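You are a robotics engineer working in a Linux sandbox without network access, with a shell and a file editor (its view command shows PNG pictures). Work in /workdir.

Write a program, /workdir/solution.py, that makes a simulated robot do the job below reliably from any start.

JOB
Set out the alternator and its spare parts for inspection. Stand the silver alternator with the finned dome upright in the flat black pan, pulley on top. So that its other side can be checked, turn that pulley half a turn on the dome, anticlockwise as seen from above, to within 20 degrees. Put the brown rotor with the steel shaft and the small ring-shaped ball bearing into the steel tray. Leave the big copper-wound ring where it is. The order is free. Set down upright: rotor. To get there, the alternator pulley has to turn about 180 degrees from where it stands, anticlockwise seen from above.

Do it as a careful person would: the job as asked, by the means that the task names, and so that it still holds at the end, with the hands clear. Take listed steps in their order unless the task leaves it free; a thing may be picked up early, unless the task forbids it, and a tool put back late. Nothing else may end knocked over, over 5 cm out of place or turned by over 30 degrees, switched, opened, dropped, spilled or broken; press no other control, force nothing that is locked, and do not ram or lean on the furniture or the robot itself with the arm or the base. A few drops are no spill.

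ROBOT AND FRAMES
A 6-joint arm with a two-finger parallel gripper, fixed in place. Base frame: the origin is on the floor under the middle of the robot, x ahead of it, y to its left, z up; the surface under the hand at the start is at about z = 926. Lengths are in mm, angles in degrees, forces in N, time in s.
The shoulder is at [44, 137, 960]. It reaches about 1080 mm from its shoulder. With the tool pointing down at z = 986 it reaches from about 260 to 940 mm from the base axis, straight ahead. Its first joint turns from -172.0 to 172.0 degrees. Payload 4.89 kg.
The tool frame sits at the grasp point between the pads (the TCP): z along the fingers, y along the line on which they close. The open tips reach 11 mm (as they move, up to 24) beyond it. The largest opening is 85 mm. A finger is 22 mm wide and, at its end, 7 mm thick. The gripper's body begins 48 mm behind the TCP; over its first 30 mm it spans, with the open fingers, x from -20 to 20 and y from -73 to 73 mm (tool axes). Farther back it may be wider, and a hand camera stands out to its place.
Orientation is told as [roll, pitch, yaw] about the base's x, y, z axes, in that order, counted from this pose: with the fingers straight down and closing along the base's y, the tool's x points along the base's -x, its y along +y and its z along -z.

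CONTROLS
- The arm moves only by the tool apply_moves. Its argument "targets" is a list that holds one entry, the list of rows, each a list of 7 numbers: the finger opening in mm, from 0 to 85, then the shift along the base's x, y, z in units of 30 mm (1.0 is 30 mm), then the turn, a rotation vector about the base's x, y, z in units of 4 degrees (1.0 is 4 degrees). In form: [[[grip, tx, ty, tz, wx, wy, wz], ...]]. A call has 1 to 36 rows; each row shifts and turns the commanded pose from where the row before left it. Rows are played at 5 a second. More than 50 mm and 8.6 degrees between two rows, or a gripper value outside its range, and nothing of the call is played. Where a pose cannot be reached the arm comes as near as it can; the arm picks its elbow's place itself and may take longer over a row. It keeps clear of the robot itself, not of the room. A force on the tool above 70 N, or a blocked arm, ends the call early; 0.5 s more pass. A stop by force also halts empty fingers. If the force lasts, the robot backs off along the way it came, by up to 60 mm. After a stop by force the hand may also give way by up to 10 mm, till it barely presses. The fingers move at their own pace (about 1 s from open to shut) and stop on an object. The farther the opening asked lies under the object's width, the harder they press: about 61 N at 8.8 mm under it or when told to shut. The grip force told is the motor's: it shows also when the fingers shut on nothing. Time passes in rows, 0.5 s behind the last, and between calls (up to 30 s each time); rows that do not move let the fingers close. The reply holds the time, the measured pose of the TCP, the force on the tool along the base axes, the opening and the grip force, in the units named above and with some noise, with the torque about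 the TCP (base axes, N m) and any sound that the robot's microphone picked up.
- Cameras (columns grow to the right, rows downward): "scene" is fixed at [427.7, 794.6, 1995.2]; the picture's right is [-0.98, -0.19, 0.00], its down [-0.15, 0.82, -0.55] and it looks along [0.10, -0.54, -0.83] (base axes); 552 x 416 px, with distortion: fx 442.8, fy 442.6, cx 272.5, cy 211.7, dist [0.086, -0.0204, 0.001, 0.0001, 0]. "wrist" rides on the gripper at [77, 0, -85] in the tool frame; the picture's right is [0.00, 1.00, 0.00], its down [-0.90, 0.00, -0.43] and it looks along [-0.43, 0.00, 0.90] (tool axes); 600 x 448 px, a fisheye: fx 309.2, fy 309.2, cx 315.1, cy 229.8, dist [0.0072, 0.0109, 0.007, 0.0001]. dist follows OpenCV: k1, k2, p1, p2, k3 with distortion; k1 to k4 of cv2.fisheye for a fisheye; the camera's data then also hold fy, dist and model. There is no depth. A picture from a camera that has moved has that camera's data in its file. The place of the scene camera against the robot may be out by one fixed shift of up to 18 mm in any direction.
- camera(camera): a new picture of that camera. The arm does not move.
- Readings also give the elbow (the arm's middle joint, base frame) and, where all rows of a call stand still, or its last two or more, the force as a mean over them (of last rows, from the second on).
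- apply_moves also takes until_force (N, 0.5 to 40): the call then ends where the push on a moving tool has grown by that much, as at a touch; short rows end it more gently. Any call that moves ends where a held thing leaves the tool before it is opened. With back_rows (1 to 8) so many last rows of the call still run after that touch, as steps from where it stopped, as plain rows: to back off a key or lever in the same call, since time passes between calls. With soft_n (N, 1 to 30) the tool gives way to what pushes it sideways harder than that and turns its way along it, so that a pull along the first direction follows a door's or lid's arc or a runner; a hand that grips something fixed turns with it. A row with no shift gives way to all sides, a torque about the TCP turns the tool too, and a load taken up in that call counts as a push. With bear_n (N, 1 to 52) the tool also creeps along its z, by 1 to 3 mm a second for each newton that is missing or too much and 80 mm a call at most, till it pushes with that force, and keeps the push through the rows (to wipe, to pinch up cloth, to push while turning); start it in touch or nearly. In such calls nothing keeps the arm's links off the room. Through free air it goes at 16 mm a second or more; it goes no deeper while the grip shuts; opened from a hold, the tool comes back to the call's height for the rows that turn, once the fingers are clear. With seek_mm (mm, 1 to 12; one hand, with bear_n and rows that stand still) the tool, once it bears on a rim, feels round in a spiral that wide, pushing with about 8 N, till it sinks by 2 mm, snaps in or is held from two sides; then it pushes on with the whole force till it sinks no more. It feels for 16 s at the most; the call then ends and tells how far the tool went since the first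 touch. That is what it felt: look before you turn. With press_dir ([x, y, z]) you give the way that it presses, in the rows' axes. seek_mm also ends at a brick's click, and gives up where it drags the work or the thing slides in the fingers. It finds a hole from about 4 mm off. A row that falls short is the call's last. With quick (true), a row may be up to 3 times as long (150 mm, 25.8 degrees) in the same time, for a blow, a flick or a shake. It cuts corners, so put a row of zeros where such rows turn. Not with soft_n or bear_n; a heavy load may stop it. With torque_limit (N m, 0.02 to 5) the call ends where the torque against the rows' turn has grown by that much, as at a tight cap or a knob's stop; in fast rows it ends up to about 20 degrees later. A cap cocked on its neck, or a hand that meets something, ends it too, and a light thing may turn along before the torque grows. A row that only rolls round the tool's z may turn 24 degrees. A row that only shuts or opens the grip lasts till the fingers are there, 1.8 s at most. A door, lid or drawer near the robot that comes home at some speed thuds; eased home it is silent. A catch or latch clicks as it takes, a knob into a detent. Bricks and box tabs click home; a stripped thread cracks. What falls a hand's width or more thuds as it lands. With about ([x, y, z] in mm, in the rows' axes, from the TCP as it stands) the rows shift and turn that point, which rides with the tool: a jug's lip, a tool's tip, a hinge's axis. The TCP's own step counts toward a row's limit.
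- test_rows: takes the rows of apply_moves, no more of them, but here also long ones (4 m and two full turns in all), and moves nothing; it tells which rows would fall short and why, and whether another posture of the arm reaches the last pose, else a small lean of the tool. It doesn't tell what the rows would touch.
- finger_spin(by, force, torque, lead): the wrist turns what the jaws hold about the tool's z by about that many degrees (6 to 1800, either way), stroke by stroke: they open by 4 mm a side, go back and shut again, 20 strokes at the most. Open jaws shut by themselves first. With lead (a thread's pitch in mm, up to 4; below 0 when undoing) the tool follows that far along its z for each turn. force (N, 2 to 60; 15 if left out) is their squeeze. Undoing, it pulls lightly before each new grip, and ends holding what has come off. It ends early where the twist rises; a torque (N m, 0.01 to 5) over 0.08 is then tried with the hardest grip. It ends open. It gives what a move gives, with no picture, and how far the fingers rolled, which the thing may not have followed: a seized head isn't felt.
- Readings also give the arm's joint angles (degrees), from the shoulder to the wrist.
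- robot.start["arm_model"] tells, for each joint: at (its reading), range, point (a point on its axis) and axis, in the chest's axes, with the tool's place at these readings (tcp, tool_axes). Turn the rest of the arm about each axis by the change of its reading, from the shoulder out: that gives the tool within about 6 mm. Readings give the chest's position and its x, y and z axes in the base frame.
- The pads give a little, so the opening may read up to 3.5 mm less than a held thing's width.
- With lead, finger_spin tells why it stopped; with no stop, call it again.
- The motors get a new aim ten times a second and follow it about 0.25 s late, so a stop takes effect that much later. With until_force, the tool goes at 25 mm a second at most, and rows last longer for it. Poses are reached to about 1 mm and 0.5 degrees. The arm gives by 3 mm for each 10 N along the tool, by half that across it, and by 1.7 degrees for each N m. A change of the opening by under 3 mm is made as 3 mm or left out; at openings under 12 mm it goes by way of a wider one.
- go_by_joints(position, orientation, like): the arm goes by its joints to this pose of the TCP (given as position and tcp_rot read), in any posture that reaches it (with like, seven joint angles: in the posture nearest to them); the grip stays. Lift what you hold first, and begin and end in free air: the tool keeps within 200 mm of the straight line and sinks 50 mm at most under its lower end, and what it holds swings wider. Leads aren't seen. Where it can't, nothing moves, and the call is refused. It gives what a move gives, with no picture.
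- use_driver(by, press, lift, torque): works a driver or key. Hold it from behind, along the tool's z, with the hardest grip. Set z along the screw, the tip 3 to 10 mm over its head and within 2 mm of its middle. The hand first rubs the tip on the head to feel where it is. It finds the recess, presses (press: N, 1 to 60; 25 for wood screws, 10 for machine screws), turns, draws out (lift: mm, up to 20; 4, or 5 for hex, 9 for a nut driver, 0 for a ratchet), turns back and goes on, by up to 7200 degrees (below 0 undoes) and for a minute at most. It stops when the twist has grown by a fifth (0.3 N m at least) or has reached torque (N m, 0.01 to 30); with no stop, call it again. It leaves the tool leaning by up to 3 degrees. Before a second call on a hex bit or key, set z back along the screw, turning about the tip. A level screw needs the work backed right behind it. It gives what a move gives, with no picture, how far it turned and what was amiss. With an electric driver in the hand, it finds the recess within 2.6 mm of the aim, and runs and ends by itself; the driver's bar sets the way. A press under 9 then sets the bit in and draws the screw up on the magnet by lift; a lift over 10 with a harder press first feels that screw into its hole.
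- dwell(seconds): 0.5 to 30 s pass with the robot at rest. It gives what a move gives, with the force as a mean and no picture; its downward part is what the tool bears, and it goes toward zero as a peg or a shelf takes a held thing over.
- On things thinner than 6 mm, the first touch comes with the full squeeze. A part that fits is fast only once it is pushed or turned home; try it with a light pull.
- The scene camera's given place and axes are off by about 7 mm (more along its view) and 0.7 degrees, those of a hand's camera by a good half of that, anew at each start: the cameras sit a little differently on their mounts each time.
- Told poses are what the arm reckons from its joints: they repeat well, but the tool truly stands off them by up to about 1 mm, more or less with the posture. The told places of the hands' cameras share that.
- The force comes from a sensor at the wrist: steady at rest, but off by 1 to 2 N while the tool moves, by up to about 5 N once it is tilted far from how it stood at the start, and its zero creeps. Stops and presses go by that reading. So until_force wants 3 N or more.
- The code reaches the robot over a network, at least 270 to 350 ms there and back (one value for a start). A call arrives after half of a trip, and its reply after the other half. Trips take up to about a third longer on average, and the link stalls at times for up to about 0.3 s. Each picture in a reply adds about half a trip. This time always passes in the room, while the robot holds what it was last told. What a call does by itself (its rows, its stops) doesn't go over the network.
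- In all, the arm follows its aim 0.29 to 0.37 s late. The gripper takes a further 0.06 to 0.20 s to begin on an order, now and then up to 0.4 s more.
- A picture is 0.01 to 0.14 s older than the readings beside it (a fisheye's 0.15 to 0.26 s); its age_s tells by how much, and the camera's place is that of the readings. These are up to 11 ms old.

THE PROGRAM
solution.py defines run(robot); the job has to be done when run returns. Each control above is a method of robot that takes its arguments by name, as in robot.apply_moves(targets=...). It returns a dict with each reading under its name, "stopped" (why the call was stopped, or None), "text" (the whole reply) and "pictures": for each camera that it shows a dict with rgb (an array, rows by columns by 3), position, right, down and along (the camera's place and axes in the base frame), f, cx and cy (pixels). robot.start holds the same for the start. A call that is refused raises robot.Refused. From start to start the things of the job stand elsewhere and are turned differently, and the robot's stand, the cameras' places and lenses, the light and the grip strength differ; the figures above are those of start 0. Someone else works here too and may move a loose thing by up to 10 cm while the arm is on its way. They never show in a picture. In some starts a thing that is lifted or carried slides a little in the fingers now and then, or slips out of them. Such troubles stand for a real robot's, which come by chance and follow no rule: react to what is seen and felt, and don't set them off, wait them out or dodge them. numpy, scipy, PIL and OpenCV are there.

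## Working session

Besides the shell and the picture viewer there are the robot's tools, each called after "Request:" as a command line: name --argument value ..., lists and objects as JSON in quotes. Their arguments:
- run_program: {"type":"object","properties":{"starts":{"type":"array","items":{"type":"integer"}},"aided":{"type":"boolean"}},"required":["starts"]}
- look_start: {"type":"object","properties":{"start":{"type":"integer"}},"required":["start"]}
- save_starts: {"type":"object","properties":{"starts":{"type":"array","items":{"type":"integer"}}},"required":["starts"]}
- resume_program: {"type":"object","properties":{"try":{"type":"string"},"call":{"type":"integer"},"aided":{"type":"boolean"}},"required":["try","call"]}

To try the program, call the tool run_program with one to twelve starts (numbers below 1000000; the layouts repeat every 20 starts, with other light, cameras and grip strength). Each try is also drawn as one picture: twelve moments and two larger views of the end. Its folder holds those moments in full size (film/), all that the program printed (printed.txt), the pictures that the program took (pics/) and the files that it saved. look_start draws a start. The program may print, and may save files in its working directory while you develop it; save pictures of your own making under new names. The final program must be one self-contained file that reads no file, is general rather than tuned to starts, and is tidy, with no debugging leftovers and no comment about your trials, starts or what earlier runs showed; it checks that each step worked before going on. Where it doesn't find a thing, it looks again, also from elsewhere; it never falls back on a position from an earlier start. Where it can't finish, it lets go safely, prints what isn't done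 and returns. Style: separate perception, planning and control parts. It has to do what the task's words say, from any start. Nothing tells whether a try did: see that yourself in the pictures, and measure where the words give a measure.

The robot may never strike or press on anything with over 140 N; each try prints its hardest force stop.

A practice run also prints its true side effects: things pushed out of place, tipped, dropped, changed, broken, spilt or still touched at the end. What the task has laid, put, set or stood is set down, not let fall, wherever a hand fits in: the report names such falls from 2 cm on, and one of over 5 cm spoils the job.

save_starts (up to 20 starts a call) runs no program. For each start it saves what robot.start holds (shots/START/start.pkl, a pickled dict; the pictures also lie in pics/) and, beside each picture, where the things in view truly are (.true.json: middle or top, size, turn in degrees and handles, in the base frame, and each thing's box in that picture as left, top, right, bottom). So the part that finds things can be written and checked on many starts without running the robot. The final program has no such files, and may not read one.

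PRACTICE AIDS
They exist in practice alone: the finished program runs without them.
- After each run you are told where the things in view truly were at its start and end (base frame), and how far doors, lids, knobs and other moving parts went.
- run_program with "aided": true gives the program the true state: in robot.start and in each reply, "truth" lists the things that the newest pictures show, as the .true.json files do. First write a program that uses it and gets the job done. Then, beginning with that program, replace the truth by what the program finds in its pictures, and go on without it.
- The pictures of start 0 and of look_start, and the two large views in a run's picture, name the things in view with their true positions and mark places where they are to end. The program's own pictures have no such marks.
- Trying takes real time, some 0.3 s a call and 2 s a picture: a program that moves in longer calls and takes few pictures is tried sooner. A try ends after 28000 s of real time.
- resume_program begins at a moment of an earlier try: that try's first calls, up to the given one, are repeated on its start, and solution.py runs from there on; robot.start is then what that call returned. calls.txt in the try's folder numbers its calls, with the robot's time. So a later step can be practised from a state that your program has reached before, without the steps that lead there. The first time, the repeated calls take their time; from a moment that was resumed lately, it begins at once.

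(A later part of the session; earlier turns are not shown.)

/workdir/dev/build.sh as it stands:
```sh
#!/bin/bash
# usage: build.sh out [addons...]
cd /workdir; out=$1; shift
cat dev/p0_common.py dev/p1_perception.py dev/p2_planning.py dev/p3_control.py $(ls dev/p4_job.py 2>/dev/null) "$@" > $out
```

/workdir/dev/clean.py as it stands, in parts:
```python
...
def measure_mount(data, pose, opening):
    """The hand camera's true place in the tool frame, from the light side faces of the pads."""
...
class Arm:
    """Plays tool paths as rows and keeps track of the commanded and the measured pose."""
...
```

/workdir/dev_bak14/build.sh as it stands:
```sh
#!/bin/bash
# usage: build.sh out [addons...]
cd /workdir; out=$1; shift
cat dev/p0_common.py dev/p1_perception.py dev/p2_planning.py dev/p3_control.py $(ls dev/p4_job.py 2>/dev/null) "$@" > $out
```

```bash
cd /workdir && python - <<'E'
import sys,pickle,importlib.util,numpy as np
def load(p,n):
    s=importlib.util.spec_from_file_location(n,p); m=importlib.util.module_from_spec(s); sys.modules[n]=m; s.loader.exec_module(m); return m
a=load('dev_bak14/clean.py','a'); b=load('solution.py','b')
for s in (0,7):
    d=pickle.load(open(f'shots/{s}/start.pkl','rb'))
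    class R: start=d
    arm=a.Arm(R); print(a.measure_mount(d['pictures']['wrist'],arm.pose,arm.width), b.measure_mount(d['pictures']['wrist'],arm.pose,arm.width))
E
rm -rf __pycache__; tail -5 solution.py; md5sum solution.py
```

```text
[ 7.78515919e+01 -3.15963880e-02 -8.87314669e+01] [ 7.78515919e+01 -3.15963880e-02 -8.87314669e+01]
[ 76.39813983   3.12162337 -82.8978969 ] [ 76.39813983   3.12162337 -82.8978969 ]
        print(f"Not done: {', '.join(undone)}." if undone else "All is set out.")


def run(robot):
    Job(robot).run()
dbc8bac8051d7cd112e646239a476468  solution.py
```

Request:
run_program --starts '[200,201,202,203,204,205,206,207,208,209]'

```text
start 200: the program ran to its end; ended at 456 s after 194 calls; force stops 0; side effects: none; picture: runs/015_start200/film.png
truly, at the start (base frame, mm): alternator middle [390.0, 358.0, 990.0], turned -170.0 degrees; drip pan top [912.0, 382.0, 930.0], turned 76.0 degrees; alternator pulley middle [390.0, 358.0, 1069.0], turned to -0.0 degrees (shut 0.0, open 360.0); alternator rotor middle [394.0, 86.0, 970.0], turned 142.0 degrees; tray far top [982.0, -117.0, 930.0], turned -13.0 degrees; ball bearing middle [717.0, -178.0, 933.0], turned -8.0 degrees; stator winding middle [602.0, -51.0, 957.0], turned 94.0 degrees
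truly, at the end (base frame, mm): alternator middle [878.0, 303.0, 994.0], turned -179.0 degrees; drip pan top [912.0, 382.0, 930.0], turned 76.0 degrees; alternator pulley middle [878.0, 303.0, 1073.0], turned to 177.9 degrees (shut 0.0, open 360.0); alternator rotor middle [1004.0, -125.0, 974.0], turned -53.0 degrees; tray far top [982.0, -117.0, 930.0], turned -13.0 degrees; ball bearing middle [916.0, -102.0, 937.0], turned 23.0 degrees; drip pan middle [912.0, 382.0, 941.0], turned 76.0 degrees
truly, parts that move: alternator pulley turns from 0 (shut) to 360 (open) degrees: -0 at the start, -0.8 to 177.9 on the way, 177.9 at the end
All is set out.

start 201: the program ran to its end; ended at 386 s after 169 calls; force stops 0; side effects: none; picture: runs/015_start201/film.png
truly, at the start (base frame, mm): alternator middle [461.0, -856.0, 992.0], turned 166.0 degrees; drip pan top [228.0, -535.0, 932.0], turned -140.0 degrees; alternator pulley middle [461.0, -856.0, 1071.0], turned to -0.0 degrees (shut 0.0, open 360.0); alternator rotor middle [704.0, -670.0, 972.0], turned 43.0 degrees; tray far top [557.0, -212.0, 932.0], turned -52.0 degrees; ball bearing middle [843.0, -347.0, 934.0], turned -176.0 degrees; steel parts tray middle [557.0, -212.0, 948.0], turned -52.0 degrees; relay middle [649.0, -385.0, 944.0], turned -118.0 degrees
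truly, at the end (base frame, mm): alternator middle [231.0, -529.0, 996.0], turned 164.0 degrees; alternator pulley middle [231.0, -529.0, 1075.0], turned to 183.1 degrees (shut 0.0, open 360.0); alternator rotor middle [569.0, -224.0, 976.0], turned 98.0 degrees; tray far top [557.0, -212.0, 932.0], turned -52.0 degrees; ball bearing middle [514.0, -158.0, 938.0], turned 177.0 degrees; drip pan middle [228.0, -535.0, 943.0], turned -140.0 degrees
truly, parts that move: alternator pulley turns from 0 (shut) to 360 (open) degrees: -0 at the start, -0 to 183.1 on the way, 183.1 at the end
Setback in putting the bearing into the tray: the fingers closed to 0 mm, which is not the bearing.
Setback in putting the rotor into the tray: the rotor slipped out of the fingers.
All is set out.

start 202: the program ran to its end; ended at 375 s after 165 calls; force stops 0; side effects: none; picture: runs/015_start202/film.png
truly, at the start (base frame, mm): alternator middle [417.0, 383.0, 991.0], turned 21.0 degrees; drip pan top [887.0, 227.0, 931.0], turned -177.0 degrees; alternator pulley middle [417.0, 383.0, 1071.0], turned to -0.0 degrees (shut 0.0, open 360.0); alternator rotor middle [497.0, 5.0, 972.0], turned -22.0 degrees; tray far top [914.0, -168.0, 931.0], turned 119.0 degrees; ball bearing middle [602.0, -316.0, 934.0], turned -114.0 degrees
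truly, at the end (base frame, mm): alternator middle [835.0, 222.0, 995.0], turned 18.0 degrees; alternator pulley middle [835.0, 222.0, 1075.0], turned to 178.7 degrees (shut 0.0, open 360.0); alternator rotor middle [910.0, -179.0, 976.0], turned -62.0 degrees; tray far top [914.0, -168.0, 931.0], turned 119.0 degrees; ball bearing middle [881.0, -110.0, 938.0], turned -111.0 degrees; drip pan middle [887.0, 227.0, 942.0], turned -177.0 degrees
truly, parts that move: alternator pulley turns from 0 (shut) to 360 (open) degrees: -0 at the start, -0 to 179.2 on the way, 178.7 at the end
Setback in standing the alternator in the pan: the alternator slipped out of the fingers.
All is set out.

start 203: the program ran to its end; ended at 346 s after 156 calls; force stops 0; side effects: none; picture: runs/015_start203/film.png
truly, at the start (base frame, mm): alternator middle [399.0, -810.0, 992.0], turned 127.0 degrees; drip pan top [39.0, -664.0, 932.0], turned 35.0 degrees; alternator pulley middle [399.0, -810.0, 1072.0], turned to -0.0 degrees (shut 0.0, open 360.0); alternator rotor middle [589.0, -719.0, 973.0], turned -5.0 degrees; tray far top [423.0, -297.0, 932.0], turned -84.0 degrees; ball bearing middle [799.0, -496.0, 935.0], turned -108.0 degrees
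truly, at the end (base frame, mm): alternator middle [35.0, -662.0, 996.0], turned 100.0 degrees; alternator pulley middle [35.0, -662.0, 1076.0], turned to 180.0 degrees (shut 0.0, open 360.0); alternator rotor middle [420.0, -317.0, 977.0], turned -54.0 degrees; ball bearing middle [416.0, -229.0, 939.0], turned -121.0 degrees; drip pan middle [39.0, -664.0, 943.0], turned 35.0 degrees
truly, parts that move: alternator pulley turns from 0 (shut) to 360 (open) degrees: -0 at the start, -1.1 to 180 on the way, 180 at the end
Setback in putting the bearing into the tray: the bearing slipped out of the fingers.
All is set out.

start 204: the program ran to its end; ended at 351 s after 138 calls; force stops 0; side effects: none; picture: runs/015_start204/film.png
truly, at the start (base frame, mm): alternator middle [446.0, -912.0, 1003.0], turned -53.0 degrees; drip pan top [115.0, -657.0, 943.0], turned -146.0 degrees; alternator pulley middle [446.0, -912.0, 1082.0], turned to -0.0 degrees (shut 0.0, open 360.0); alternator rotor middle [633.0, -740.0, 983.0], turned 94.0 degrees; tray far top [486.0, -339.0, 943.0], turned 42.0 degrees; ball bearing middle [785.0, -386.0, 945.0], turned 169.0 degrees; drip pan middle [115.0, -657.0, 954.0], turned -146.0 degrees
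truly, at the end (base frame, mm): alternator middle [117.0, -650.0, 1007.0], turned -55.0 degrees; alternator pulley middle [117.0, -650.0, 1086.0], turned to 183.2 degrees (shut 0.0, open 360.0); alternator rotor middle [492.0, -330.0, 987.0], turned 52.0 degrees; ball bearing middle [437.0, -383.0, 949.0], turned -161.0 degrees; drip pan middle [115.0, -657.0, 954.0], turned -146.0 degrees
truly, parts that move: alternator pulley turns from 0 (shut) to 360 (open) degrees: -0 at the start, -0 to 183.2 on the way, 183.2 at the end
All is set out.

start 205: the program ran to its end; ended at 445 s after 201 calls; force stops 0; side effects: none; picture: runs/015_start205/film.png
truly, at the start (base frame, mm): alternator middle [441.0, 318.0, 991.0], turned -171.0 degrees; drip pan top [924.0, 133.0, 931.0], turned 156.0 degrees; alternator pulley middle [441.0, 318.0, 1071.0], turned to -0.0 degrees (shut 0.0, open 360.0); alternator rotor middle [471.0, 72.0, 972.0], turned -25.0 degrees; tray far top [815.0, -379.0, 931.0], turned -23.0 degrees; ball bearing middle [611.0, -391.0, 934.0], turned -86.0 degrees
truly, at the end (base frame, mm): alternator middle [843.0, 152.0, 995.0], turned -171.0 degrees; drip pan top [924.0, 133.0, 931.0], turned 156.0 degrees; alternator pulley middle [843.0, 152.0, 1075.0], turned to 178.2 degrees (shut 0.0, open 360.0); alternator rotor middle [816.0, -370.0, 976.0], turned -13.0 degrees; tray far top [815.0, -379.0, 931.0], turned -23.0 degrees; ball bearing middle [752.0, -355.0, 938.0], turned -36.0 degrees; drip pan middle [924.0, 133.0, 942.0], turned 156.0 degrees
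truly, parts that move: alternator pulley turns from 0 (shut) to 360 (open) degrees: -0 at the start, -0 to 178.4 on the way, 178.2 at the end
Setback in putting the bearing into the tray: the fingers closed to 0 mm, which is not the bearing.
Setback in putting the bearing into the tray: the bearing slipped out of the fingers.
Setback in putting the rotor into the tray: the rotor does not hang in the fingers.
Setback in putting the rotor into the tray: the rotor slipped out of the fingers.
All is set out.

start 206: the program ran to its end; ended at 317 s after 136 calls; force stops 0; side effects: none; picture: runs/015_start206/film.png
truly, at the start (base frame, mm): alternator middle [510.0, -862.0, 988.0], turned -22.0 degrees; drip pan top [355.0, -461.0, 928.0], turned 44.0 degrees; alternator pulley middle [510.0, -862.0, 1067.0], turned to -0.0 degrees (shut 0.0, open 360.0); alternator rotor middle [800.0, -548.0, 968.0], turned 60.0 degrees; tray far top [582.0, -150.0, 928.0], turned 76.0 degrees; ball bearing middle [855.0, -113.0, 931.0], turned -30.0 degrees; drip pan middle [355.0, -461.0, 939.0], turned 44.0 degrees
truly, at the end (base frame, mm): alternator middle [355.0, -460.0, 992.0], turned -18.0 degrees; alternator pulley middle [355.0, -460.0, 1071.0], turned to 181.2 degrees (shut 0.0, open 360.0); alternator rotor middle [585.0, -143.0, 972.0], turned 75.0 degrees; tray far top [582.0, -150.0, 928.0], turned 76.0 degrees; ball bearing middle [566.0, -215.0, 935.0], turned -34.0 degrees; drip pan middle [355.0, -461.0, 939.0], turned 44.0 degrees
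truly, parts that move: alternator pulley turns from 0 (shut) to 360 (open) degrees: -0 at the start, -0.5 to 181.2 on the way, 181.2 at the end
All is set out.

start 207: the program ran to its end; ended at 337 s after 148 calls; force stops 0; side effects: none; picture: runs/015_start207/film.png
truly, at the start (base frame, mm): alternator middle [665.0, -675.0, 990.0], turned -96.0 degrees; drip pan top [361.0, -352.0, 930.0], turned -118.0 degrees; alternator pulley middle [665.0, -675.0, 1069.0], turned to -0.0 degrees (shut 0.0, open 360.0); alternator rotor middle [873.0, -372.0, 970.0], turned -152.0 degrees; tray far top [760.0, 79.0, 930.0], turned -131.0 degrees; ball bearing middle [940.0, 217.0, 932.0], turned -29.0 degrees; drip pan middle [361.0, -352.0, 941.0], turned -118.0 degrees
truly, at the end (base frame, mm): alternator middle [362.0, -351.0, 994.0], turned -107.0 degrees; alternator pulley middle [362.0, -351.0, 1073.0], turned to 183.0 degrees (shut 0.0, open 360.0); alternator rotor middle [750.0, 68.0, 974.0], turned -151.0 degrees; ball bearing middle [814.0, 100.0, 936.0], turned -28.0 degrees; drip pan middle [362.0, -352.0, 941.0], turned -118.0 degrees
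truly, parts that move: alternator pulley turns from 0 (shut) to 360 (open) degrees: -0 at the start, -0 to 183 on the way, 183 at the end
Setback in putting the rotor into the tray: the rotor is not where it was measured.
All is set out.

start 208: the program ran to its end; ended at 381 s after 164 calls; force stops 0; side effects: none; picture: runs/015_start208/film.png
truly, at the start (base frame, mm): alternator middle [480.0, 565.0, 994.0], turned -127.0 degrees; drip pan top [845.0, 273.0, 934.0], turned -26.0 degrees; alternator pulley middle [480.0, 565.0, 1073.0], turned to -0.0 degrees (shut 0.0, open 360.0); alternator rotor middle [416.0, 133.0, 975.0], turned 66.0 degrees; tray far top [894.0, -162.0, 934.0], turned 166.0 degrees; ball bearing middle [409.0, -170.0, 937.0], turned 56.0 degrees; stator winding middle [586.0, -79.0, 961.0], turned 90.0 degrees; relay middle [701.0, -139.0, 946.0], turned 110.0 degrees
truly, at the end (base frame, mm): alternator middle [800.0, 279.0, 998.0], turned -131.0 degrees; drip pan top [845.0, 273.0, 934.0], turned -26.0 degrees; alternator pulley middle [800.0, 279.0, 1077.0], turned to 182.1 degrees (shut 0.0, open 360.0); alternator rotor middle [910.0, -164.0, 978.0], turned -44.0 degrees; tray far top [894.0, -162.0, 934.0], turned 166.0 degrees; ball bearing middle [829.0, -145.0, 941.0], turned 90.0 degrees; drip pan middle [845.0, 273.0, 945.0], turned -26.0 degrees
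truly, parts that move: alternator pulley turns from 0 (shut) to 360 (open) degrees: -0 at the start, -10.5 to 182.1 on the way, 182.1 at the end
Setback in putting the rotor into the tray: the rotor is not where it was measured.
Setback in putting the rotor into the tray: the rotor does not hang in the fingers.
All is set out.

start 209: the program ran to its end; ended at 374 s after 168 calls; force stops 0; side effects: none; picture: runs/015_start209/film.png
truly, at the start (base frame, mm): alternator middle [351.0, -898.0, 995.0], turned -113.0 degrees; drip pan top [313.0, -487.0, 935.0], turned -137.0 degrees; alternator pulley middle [351.0, -898.0, 1074.0], turned to -0.0 degrees (shut 0.0, open 360.0); alternator rotor middle [742.0, -684.0, 975.0], turned 51.0 degrees; tray far top [580.0, -208.0, 935.0], turned -140.0 degrees; ball bearing middle [650.0, -429.0, 938.0], turned -173.0 degrees; steel parts tray middle [580.0, -208.0, 951.0], turned -140.0 degrees
truly, at the end (base frame, mm): alternator middle [312.0, -487.0, 999.0], turned -113.0 degrees; alternator pulley middle [312.0, -487.0, 1078.0], turned to 181.3 degrees (shut 0.0, open 360.0); alternator rotor middle [592.0, -197.0, 979.0], turned 70.0 degrees; tray far top [580.0, -208.0, 935.0], turned -140.0 degrees; ball bearing middle [530.0, -253.0, 942.0], turned -177.0 degrees; drip pan middle [313.0, -487.0, 946.0], turned -137.0 degrees
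truly, parts that move: alternator pulley turns from 0 (shut) to 360 (open) degrees: -0 at the start, -1.1 to 181.3 on the way, 181.3 at the end
Setback in putting the bearing into the tray: the bearing slipped out of the fingers.
Setback in standing the alternator in the pan: the alternator slipped out of the fingers.
All is set out.
```

```bash
cd /workdir && ls runs/015_start205 runs/015_start205/film | head -40; ls runs/015_start205/pics | wc -l; sed -n 1,400p runs/015_start205/calls.txt | cut -c1-200 | sed -n 85,135p
```

```text
runs/015_start205:
calls.txt
film
film.png
pics
printed.txt
solution.py

runs/015_start205/film:
00_0s.png
01_28s.png
02_49s.png
03_71s.png
04_99s.png
05_121s.png
06_161s.png
07_192s.png
08_241s.png
09_310s.png
10_365s.png
11_445s.png
92
85 191.7 s apply_moves
86 193.0 s apply_moves
87 195.0 s apply_moves
88 197.3 s apply_moves
89 199.5 s apply_moves
90 201.1 s apply_moves
91 201.5 s camera
92 203.9 s apply_moves
93 205.5 s apply_moves
94 205.9 s camera
95 210.5 s apply_moves
96 212.0 s apply_moves
97 212.4 s camera
98 216.4 s apply_moves
99 218.0 s apply_moves
100 218.3 s camera
101 222.8 s apply_moves
102 225.1 s apply_moves
103 228.1 s apply_moves
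104 229.7 s apply_moves
105 231.1 s apply_moves
106 233.1 s apply_moves
107 235.5 s apply_moves
108 239.7 s apply_moves
109 241.2 s apply_moves
110 241.6 s camera
111 246.2 s apply_moves
112 247.7 s apply_moves
113 248.1 s camera
114 251.4 s apply_moves
115 252.9 s apply_moves
116 253.3 s camera
117 257.6 s apply_moves
118 259.9 s apply_moves
119 262.3 s apply_moves
120 263.9 s apply_moves
121 265.7 s apply_moves
122 267.3 s apply_moves
123 270.0 s apply_moves
124 272.4 s apply_moves
125 276.6 s apply_moves
126 278.1 s apply_moves
127 278.5 s camera
128 283.1 s apply_moves
129 284.6 s apply_moves
130 285.0 s camera
131 288.5 s apply_moves
132 290.1 s apply_moves
133 290.4 s camera
134 294.8 s apply_moves
135 297.1 s apply_moves
```

```bash
cd /workdir && ls runs/015_start200/pics | tr '\n' ' '; cat dev/mont.py
```

```text
000_scene.json 000_scene.png 000_wrist.json 000_wrist.png 004_wrist.json 004_wrist.png 015_wrist.json 015_wrist.png 026_wrist.json 026_wrist.png 030_wrist.json 030_wrist.png 036_wrist.json 036_wrist.png 037_scene.json 037_scene.png 041_wrist.json 041_wrist.png 045_wrist.json 045_wrist.png 049_wrist.json 049_wrist.png 052_wrist.json 052_wrist.png 056_wrist.json 056_wrist.png 060_wrist.json 060_wrist.png 064_wrist.json 064_wrist.png 067_wrist.json 067_wrist.png 071_wrist.json 071_wrist.png 075_wrist.json 075_wrist.png 078_wrist.json 078_wrist.png 082_wrist.json 082_wrist.png 086_wrist.json 086_wrist.png 089_wrist.json 089_wrist.png 093_wrist.json 093_wrist.png 096_wrist.json 096_wrist.png 100_wrist.json 100_wrist.png 103_wrist.json 103_wrist.png 107_wrist.json 107_wrist.png 110_wrist.json 110_wrist.png 114_wrist.json 114_wrist.png 123_wrist.json 123_wrist.png 131_wrist.json 131_wrist.png 134_wrist.json 134_wrist.png 138_wrist.json 138_wrist.png 142_wrist.json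 142_wrist.png 152_wrist.json 152_wrist.png 160_wrist.json 160_wrist.png 163_wrist.json 163_wrist.png 167_wrist.json 167_wrist.png 170_wrist.json 170_wrist.png 179_wrist.json 179_wrist.png 187_wrist.json 187_wrist.png 190_wrist.json 190_wrist.png 194_wrist.json 194_wrist.png 203_wrist.json 203_wrist.png 206_wrist.json 206_wrist.png 215_wrist.json 215_wrist.png 218_wrist.json 218_wrist.png 221_wrist.json 221_wrist.png 225_wrist.json 225_wrist.png 228_wrist.json 228_wrist.png 231_wrist.json 231_wrist.png import sys,cv2,numpy as np
out=sys.argv[1]; n=int(sys.argv[2]); fs=sys.argv[3:]
ims=[cv2.resize(cv2.imread(f),(600,448)) for f in fs]
for i,f in zip(ims,fs): cv2.putText(i,f[-28:],(5,15),0,0.5,(0,255,255),1)
while len(ims)%n: ims.append(ims[0]*0)
m=np.vstack([np.hstack(ims[i:i+n]) for i in range(0,len(ims),n)])
if m.shape[1]>1800: m=cv2.resize(m,None,fx=1800/m.shape[1],fy=1800/m.shape[1],interpolation=cv2.INTER_AREA)
cv2.imwrite(out,m)
```

```bash
cd /workdir && P=runs/015_start200/pics; python dev/mont.py /tmp/m.png 3 $P/000_scene.png $P/004_wrist.png $P/015_wrist.png $P/026_wrist.png $P/030_wrist.png $P/036_wrist.png $P/041_wrist.png $P/045_wrist.png $P/049_wrist.png $P/052_wrist.png $P/056_wrist.png $P/060_wrist.png; ls runs/015_start205/pics | grep png | tr '\n' ' '
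```

```text
000_scene.png 000_wrist.png 004_wrist.png 015_wrist.png 026_wrist.png 030_wrist.png 034_wrist.png 038_wrist.png 042_wrist.png 046_wrist.png 050_wrist.png 054_wrist.png 058_wrist.png 067_wrist.png 071_wrist.png 074_wrist.png 078_wrist.png 091_wrist.png 095_wrist.png 099_wrist.png 108_wrist.png 116_wrist.png 120_wrist.png 123_wrist.png 127_wrist.png 139_wrist.png 142_wrist.png 145_wrist.png 158_wrist.png 161_wrist.png 165_wrist.png 174_wrist.png 182_wrist.png 185_wrist.png 188_wrist.png 192_wrist.png 201_wrist.png 208_wrist.png 212_wrist.png 215_wrist.png 224_wrist.png 227_wrist.png 230_wrist.png 234_wrist.png 237_wrist.png 240_wrist.png 
```

View /tmp/m.png

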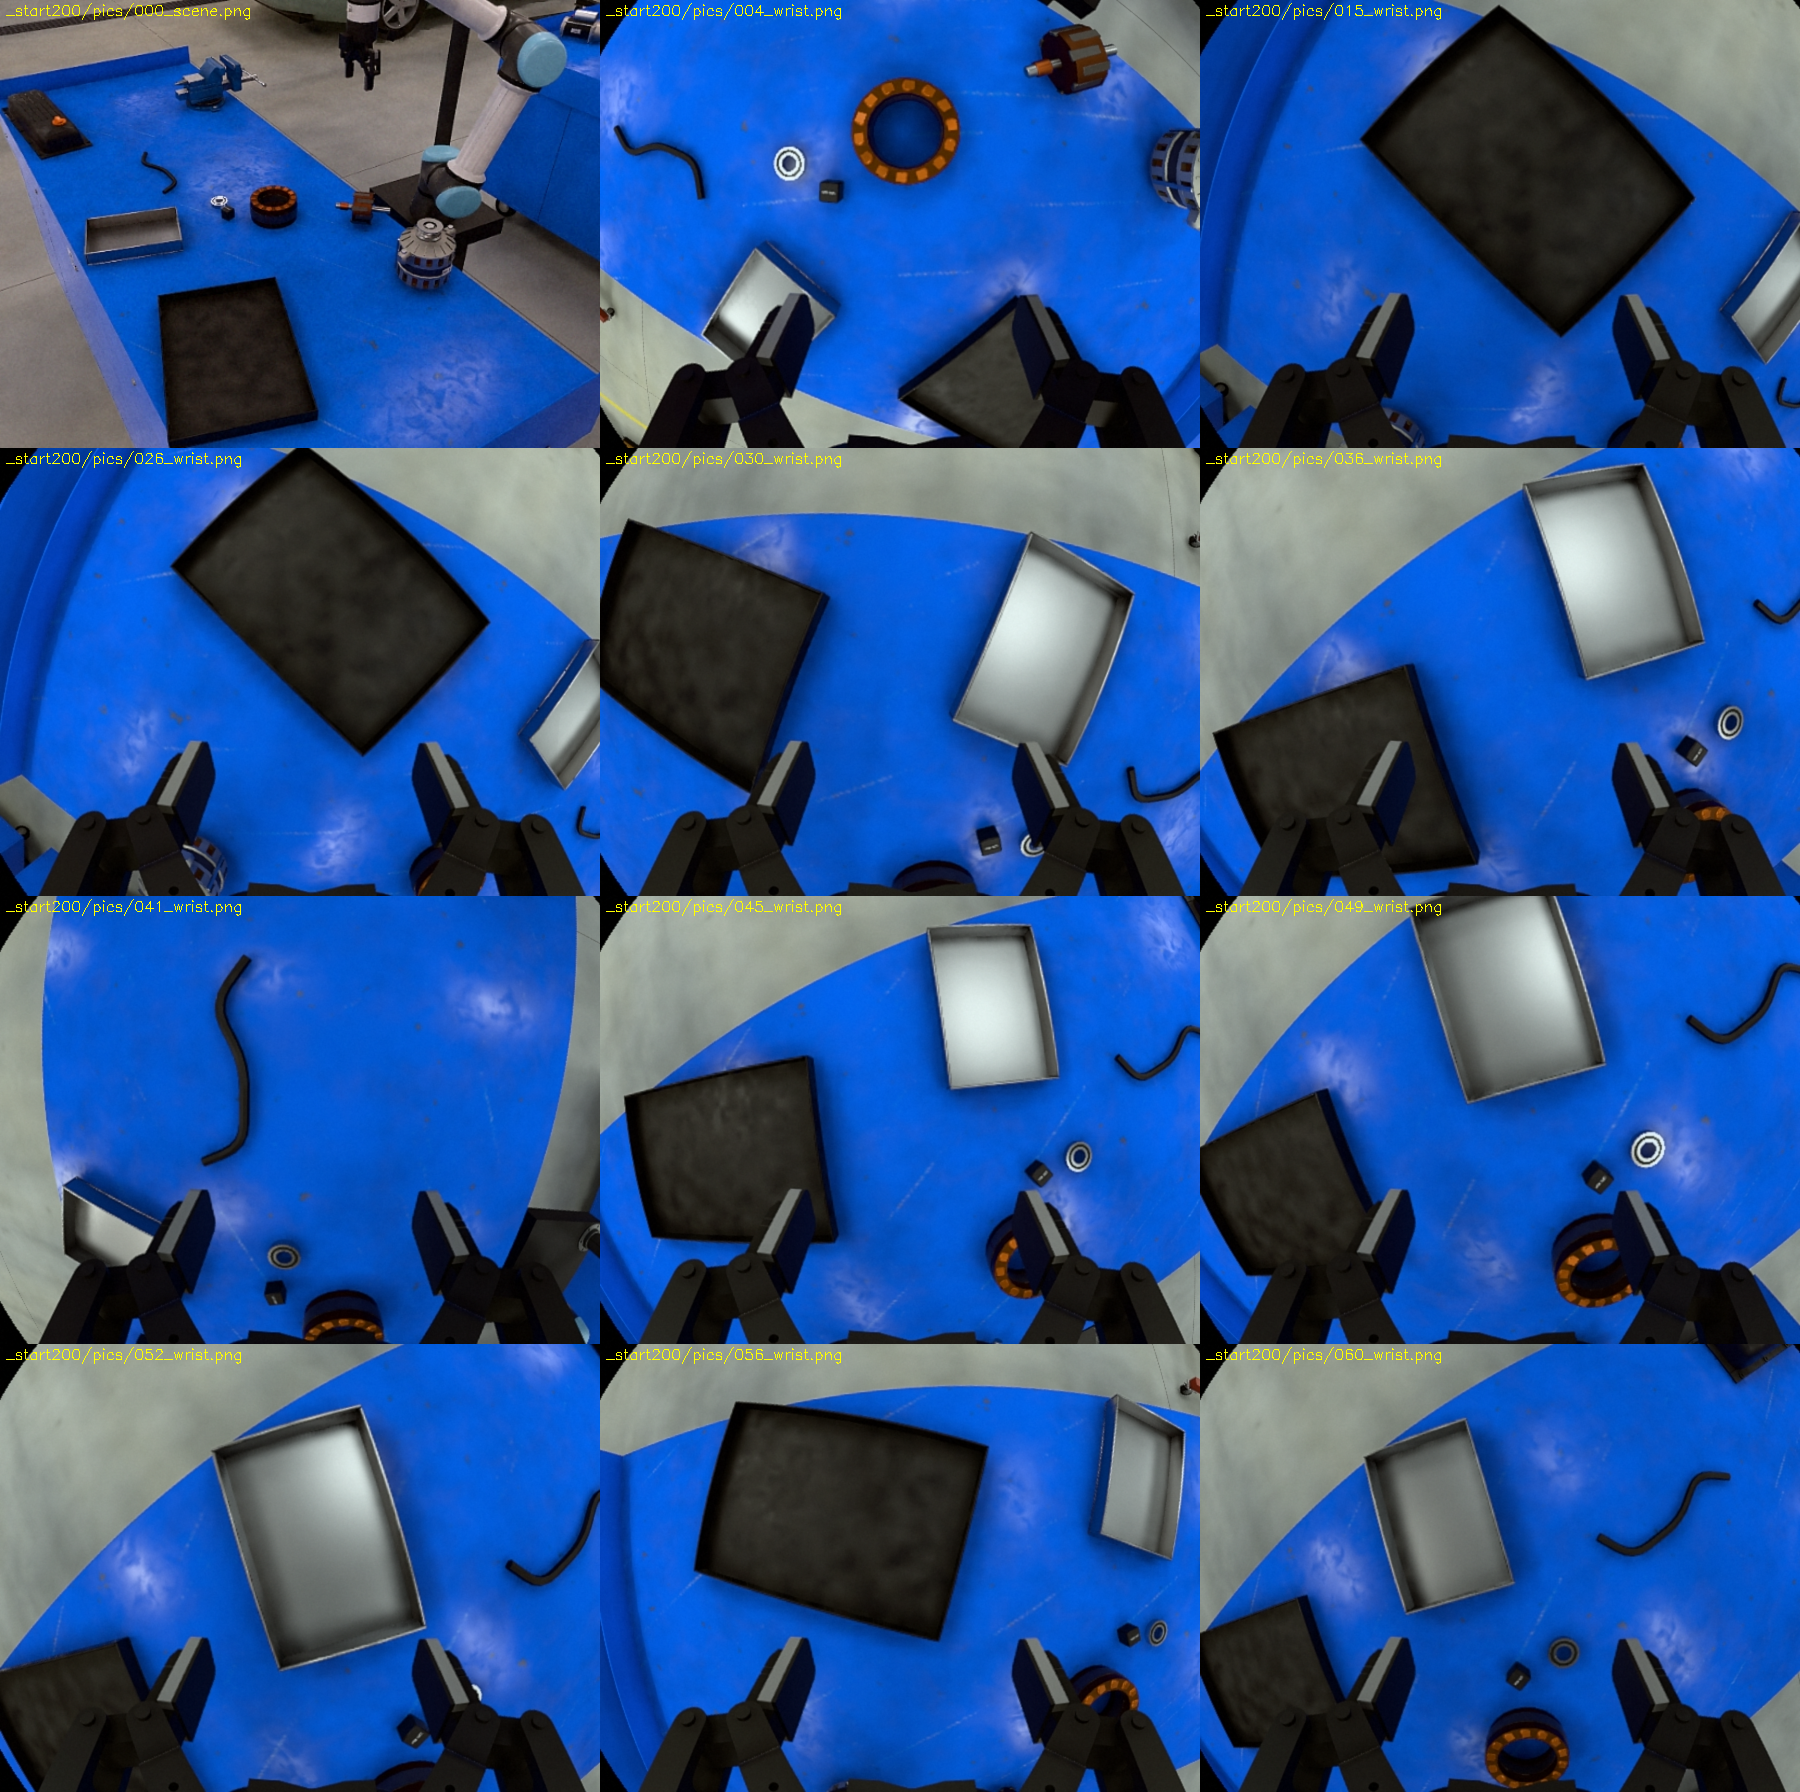

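```bash
cd /workdir && cat dev/t_scene.py; cat runs/015_start200/pics/000_scene.json | head -c 700; P=runs/015_start205/pics; python dev/mont.py /tmp/m.png 3 $P/120_wrist.png $P/123_wrist.png $P/127_wrist.png $P/142_wrist.png $P/145_wrist.png $P/161_wrist.png $P/165_wrist.png $P/174_wrist.png $P/182_wrist.png
```

```text
import sys; sys.path.insert(0,'/workdir/dev')
from lib import *
import os
res={n:[] for n in LOOKS}
for s in sorted(map(int,os.listdir('shots'))):
    d=pickle.load(open(f'shots/{s}/start.pkl','rb')); pic=Picture(d['pictures']['scene'])
    T={t['name']:t for t in json.load(open(f'shots/{s}/pics/000_scene.true.json'))['things'][::-1]}
    t0=time.time(); B=Bench(); B.corners=find_bench(pic,926,np.array([60.,0]),1400)
    for n in LOOKS:
        c=spot_candidates(pic,n,B,np.array([60.,0]),1250)
        if not c: print(s,n,'none'); continue
        for part in placed_parts(n,c[0].place,926): pic.hide(part)
        t=T.get(NAMES[n]); e=length(c[0].place.xy-np.array(t.get('centre',t.get('top')))[:2]) if t else 0
        ey=abs(wrap(c[0].place.yaw-t['yaw'],180)) if t and LOOKS[n].period else 0
        sec=max([x.score for x in c if length(x.place.xy-c[0].place.xy)>120]+[0])
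        res[n].append((e,ey,c[0].score,sec))
        if e>75 or sec>0.7*c[0].score: print(s,n,round(e),round(ey),*['%s %.2f'%(x.place.xy,x.score) for x in c[:3]])
print(time.time()-t0)
np.set_printoptions(precision=2)
for n,r in res.items(): print(n,'min',np.min(r,0),'med',np.median(r,0),'max',np.max(r,0))
{"position": [1195.7, 1233.1, 1912.2], "right": [-0.8889, 0.4582, 0.0], "down": [0.2734, 0.5304, -0.8025], "along": [-0.3677, -0.7133, -0.5967], "f": 557.5, "cx": 272.5, "cy": 211.7, "fy": 557.3, "dist": [0.086, -0.0204, 0.001, 0.0001, 0], "model": "radial", "age_s": 0.031}
```

View /tmp/m.png

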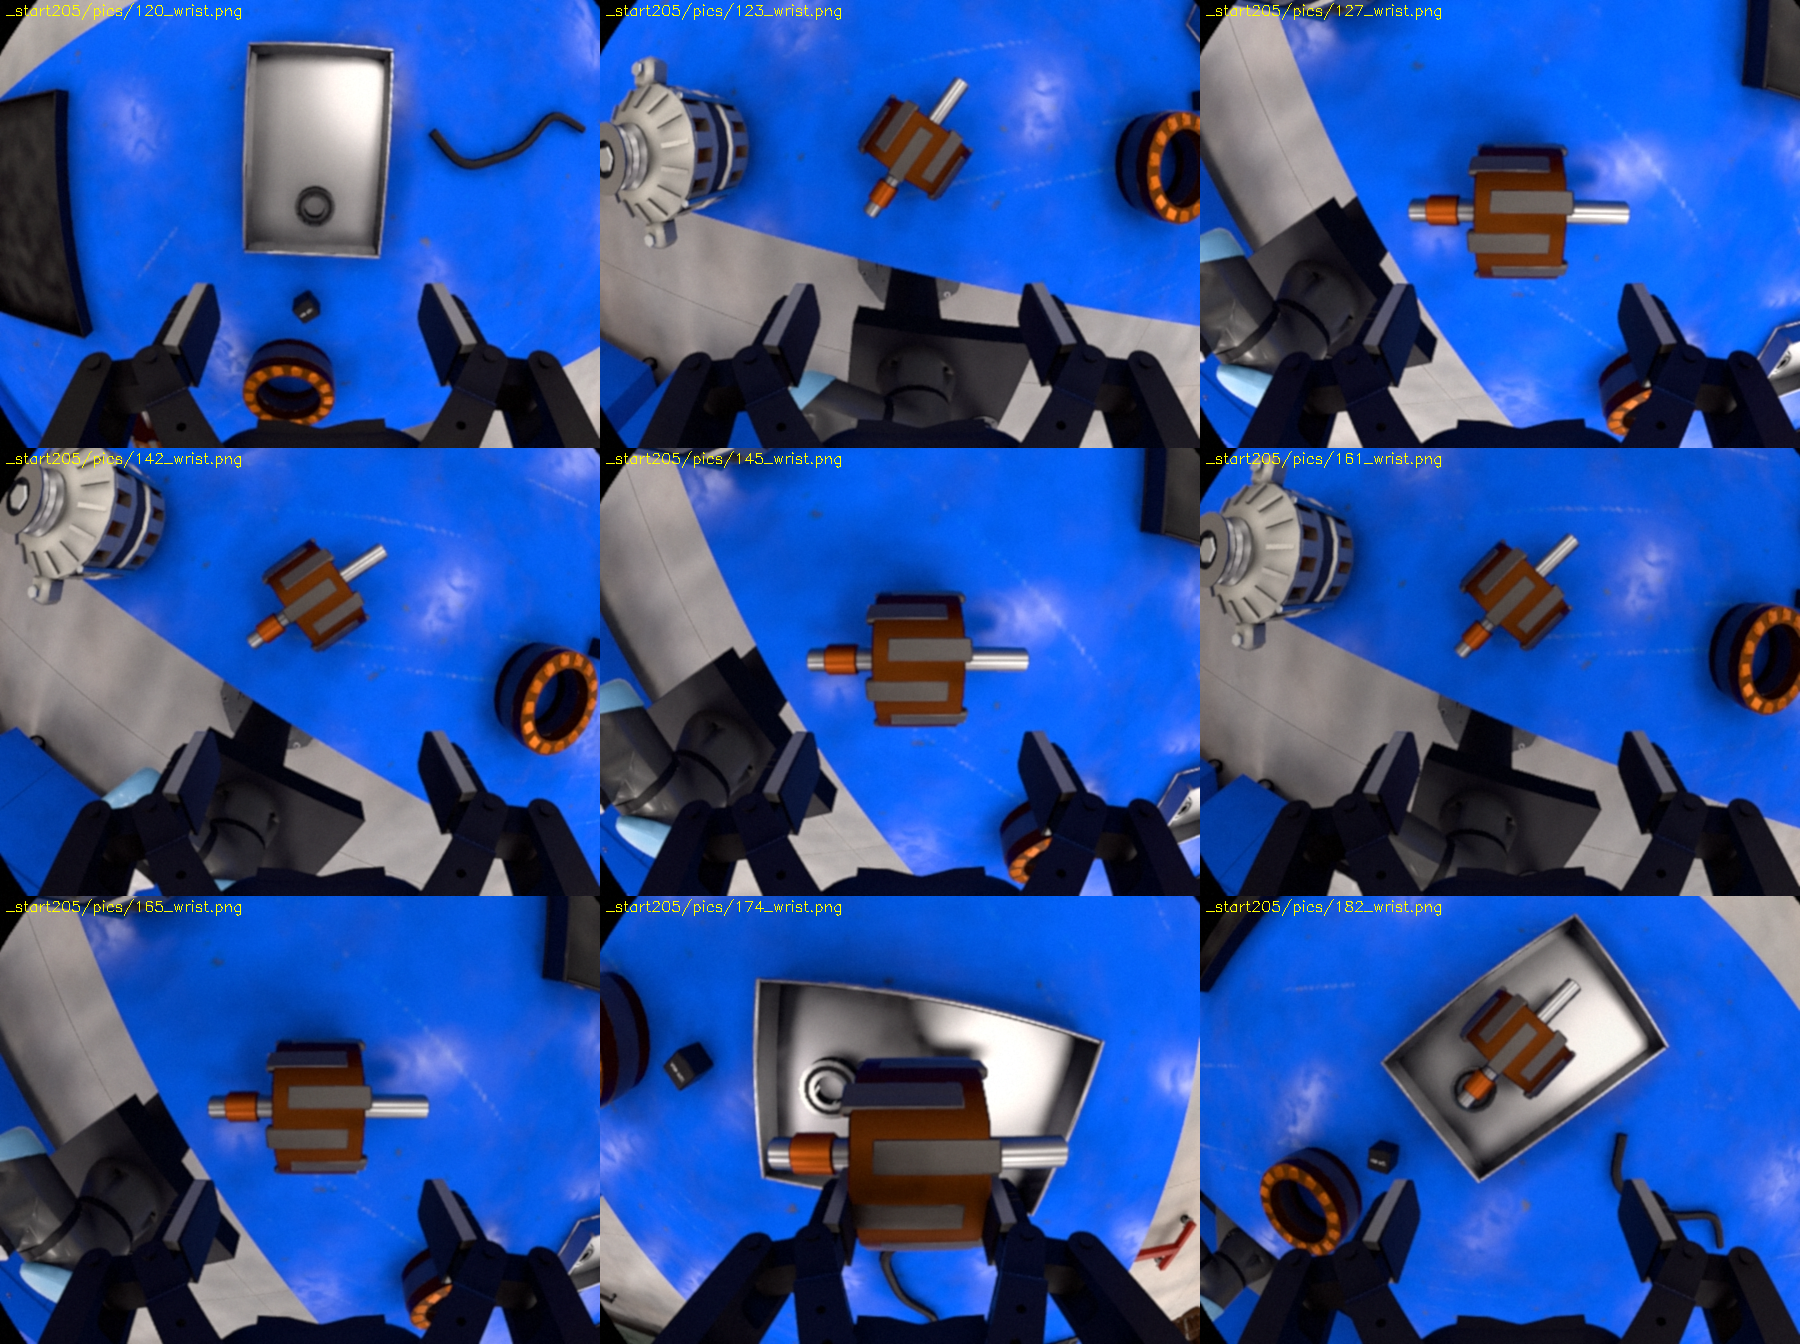

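```bash
cd /workdir && cp solution.py dev/good_v1.py && dev/build.sh solution.py dev/dbg.py dev/dbgrun.py
```

```text
(no output)
```

Request:
run_program --starts '[205,208,201,209]' --aided true

```text
start 205: the program ran to its end; ended at 341 s after 153 calls; force stops 0; side effects: none; picture: runs/016_start205/film.png
truly, at the start (base frame, mm): alternator middle [441.0, 318.0, 991.0], turned -171.0 degrees; drip pan top [924.0, 133.0, 931.0], turned 156.0 degrees; alternator pulley middle [441.0, 318.0, 1071.0], turned to -0.0 degrees (shut 0.0, open 360.0); alternator rotor middle [471.0, 72.0, 972.0], turned -25.0 degrees; tray far top [815.0, -379.0, 931.0], turned -23.0 degrees; ball bearing middle [611.0, -391.0, 934.0], turned -86.0 degrees
truly, at the end (base frame, mm): alternator middle [839.0, 151.0, 995.0], turned -170.0 degrees; drip pan top [924.0, 133.0, 931.0], turned 156.0 degrees; alternator pulley middle [839.0, 151.0, 1075.0], turned to 180.1 degrees (shut 0.0, open 360.0); alternator rotor middle [816.0, -371.0, 976.0], turned -13.0 degrees; tray far top [815.0, -379.0, 931.0], turned -23.0 degrees; ball bearing middle [752.0, -355.0, 938.0], turned -82.0 degrees; drip pan middle [924.0, 133.0, 942.0], turned 156.0 degrees
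truly, parts that move: alternator pulley turns from 0 (shut) to 360 (open) degrees: -0 at the start, -1.7 to 180.1 on the way, 180.1 at the end
Setback in standing the alternator in the pan: the alternator slipped out of the fingers.
All is set out.

start 208: the program ran to its end; ended at 358 s after 154 calls; force stops 0; side effects: none; picture: runs/016_start208/film.png
truly, at the start (base frame, mm): alternator middle [480.0, 565.0, 994.0], turned -127.0 degrees; drip pan top [845.0, 273.0, 934.0], turned -26.0 degrees; alternator pulley middle [480.0, 565.0, 1073.0], turned to -0.0 degrees (shut 0.0, open 360.0); alternator rotor middle [416.0, 133.0, 975.0], turned 66.0 degrees; tray far top [894.0, -162.0, 934.0], turned 166.0 degrees; ball bearing middle [409.0, -170.0, 937.0], turned 56.0 degrees; stator winding middle [586.0, -79.0, 961.0], turned 90.0 degrees; relay middle [701.0, -139.0, 946.0], turned 110.0 degrees
truly, at the end (base frame, mm): alternator middle [799.0, 281.0, 998.0], turned -131.0 degrees; drip pan top [845.0, 273.0, 934.0], turned -26.0 degrees; alternator pulley middle [799.0, 281.0, 1077.0], turned to 178.6 degrees (shut 0.0, open 360.0); alternator rotor middle [912.0, -163.0, 979.0], turned -44.0 degrees; tray far top [894.0, -162.0, 934.0], turned 166.0 degrees; ball bearing middle [832.0, -146.0, 941.0], turned 38.0 degrees; drip pan middle [845.0, 273.0, 945.0], turned -26.0 degrees
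truly, parts that move: alternator pulley turns from 0 (shut) to 360 (open) degrees: -0 at the start, -1.2 to 178.6 on the way, 178.6 at the end
Setback in putting the bearing into the tray: the bearing slipped out of the fingers.
All is set out.

start 201: the program ran to its end; ended at 335 s after 148 calls; force stops 0; side effects: none; picture: runs/016_start201/film.png
truly, at the start (base frame, mm): alternator middle [461.0, -856.0, 992.0], turned 166.0 degrees; drip pan top [228.0, -535.0, 932.0], turned -140.0 degrees; alternator pulley middle [461.0, -856.0, 1071.0], turned to -0.0 degrees (shut 0.0, open 360.0); alternator rotor middle [704.0, -670.0, 972.0], turned 43.0 degrees; tray far top [557.0, -212.0, 932.0], turned -52.0 degrees; ball bearing middle [843.0, -347.0, 934.0], turned -176.0 degrees; steel parts tray middle [557.0, -212.0, 948.0], turned -52.0 degrees; relay middle [649.0, -385.0, 944.0], turned -118.0 degrees
truly, at the end (base frame, mm): alternator middle [230.0, -529.0, 996.0], turned 161.0 degrees; alternator pulley middle [230.0, -529.0, 1075.0], turned to 183.9 degrees (shut 0.0, open 360.0); alternator rotor middle [569.0, -225.0, 976.0], turned 98.0 degrees; tray far top [557.0, -212.0, 932.0], turned -52.0 degrees; ball bearing middle [516.0, -158.0, 938.0], turned -176.0 degrees; drip pan middle [228.0, -536.0, 943.0], turned -140.0 degrees
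truly, parts that move: alternator pulley turns from 0 (shut) to 360 (open) degrees: -0 at the start, -0 to 183.9 on the way, 183.9 at the end
Setback in putting the rotor into the tray: the rotor is not where it was measured.
All is set out.

start 209: the program ran to its end; ended at 519 s after 238 calls; force stops 0; side effects: rotor was dropped, not set down; alternator rotor was let fall 6 cm into its place; picture: runs/016_start209/film.png
truly, at the start (base frame, mm): alternator middle [351.0, -898.0, 995.0], turned -113.0 degrees; drip pan top [313.0, -487.0, 935.0], turned -137.0 degrees; alternator pulley middle [351.0, -898.0, 1074.0], turned to -0.0 degrees (shut 0.0, open 360.0); alternator rotor middle [742.0, -684.0, 975.0], turned 51.0 degrees; tray far top [580.0, -208.0, 935.0], turned -140.0 degrees; ball bearing middle [650.0, -429.0, 938.0], turned -173.0 degrees; steel parts tray middle [580.0, -208.0, 951.0], turned -140.0 degrees
truly, at the end (base frame, mm): alternator middle [312.0, -485.0, 999.0], turned -113.0 degrees; alternator pulley middle [312.0, -485.0, 1078.0], turned to 181.3 degrees (shut 0.0, open 360.0); alternator rotor middle [710.0, -540.0, 982.0], turned 53.0 degrees; tray far top [580.0, -208.0, 935.0], turned -140.0 degrees; ball bearing middle [529.0, -252.0, 942.0], turned -174.0 degrees; drip pan middle [313.0, -487.0, 946.0], turned -137.0 degrees
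truly, parts that move: alternator pulley turns from 0 (shut) to 360 (open) degrees: -0 at the start, -0 to 181.3 on the way, 181.3 at the end
Setback in putting the rotor into the tray: the rotor slipped out of the fingers.
Setback in putting the rotor into the tray: the rotor is not where it was measured.
Setback in putting the rotor into the tray: the rotor is not where it was measured.
Setback in putting the rotor into the tray: the rotor is not where it was measured.
Setback in putting the rotor into the tray: the rotor is not where it was measured.
Setback in putting the rotor into the tray: the rotor is not where it was measured.
Setback in putting the rotor into the tray: the rotor is not where it was measured.
Setback in putting the rotor into the tray: the rotor is not where it was measured.
Setback in putting the rotor into the tray: the rotor is not where it was measured.
Not done: putting the rotor into the tray.
```

Request:
save_starts --starts '[200,60,80,140,160,180,62,82,122,142,162,85,125,145,165,68,88,128,148,168]'

```text
shots/200: start.pkl, pics/000_scene.true.json, pics/000_wrist.true.json
shots/60: start.pkl, pics/000_scene.true.json, pics/000_wrist.true.json
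shots/80: start.pkl, pics/000_scene.true.json, pics/000_wrist.true.json
shots/140: start.pkl, pics/000_scene.true.json, pics/000_wrist.true.json
shots/160: start.pkl, pics/000_scene.true.json, pics/000_wrist.true.json
shots/180: start.pkl, pics/000_scene.true.json, pics/000_wrist.true.json
shots/62: start.pkl, pics/000_scene.true.json, pics/000_wrist.true.json
shots/82: start.pkl, pics/000_scene.true.json, pics/000_wrist.true.json
shots/122: start.pkl, pics/000_scene.true.json, pics/000_wrist.true.json
shots/142: start.pkl, pics/000_scene.true.json, pics/000_wrist.true.json
shots/162: start.pkl, pics/000_scene.true.json, pics/000_wrist.true.json
shots/85: start.pkl, pics/000_scene.true.json, pics/000_wrist.true.json
shots/125: start.pkl, pics/000_scene.true.json, pics/000_wrist.true.json
shots/145: start.pkl, pics/000_scene.true.json, pics/000_wrist.true.json
shots/165: start.pkl, pics/000_scene.true.json, pics/000_wrist.true.json
shots/68: start.pkl, pics/000_scene.true.json, pics/000_wrist.true.json
shots/88: start.pkl, pics/000_scene.true.json, pics/000_wrist.true.json
shots/128: start.pkl, pics/000_scene.true.json, pics/000_wrist.true.json
shots/148: start.pkl, pics/000_scene.true.json, pics/000_wrist.true.json
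shots/168: start.pkl, pics/000_scene.true.json, pics/000_wrist.true.json
```

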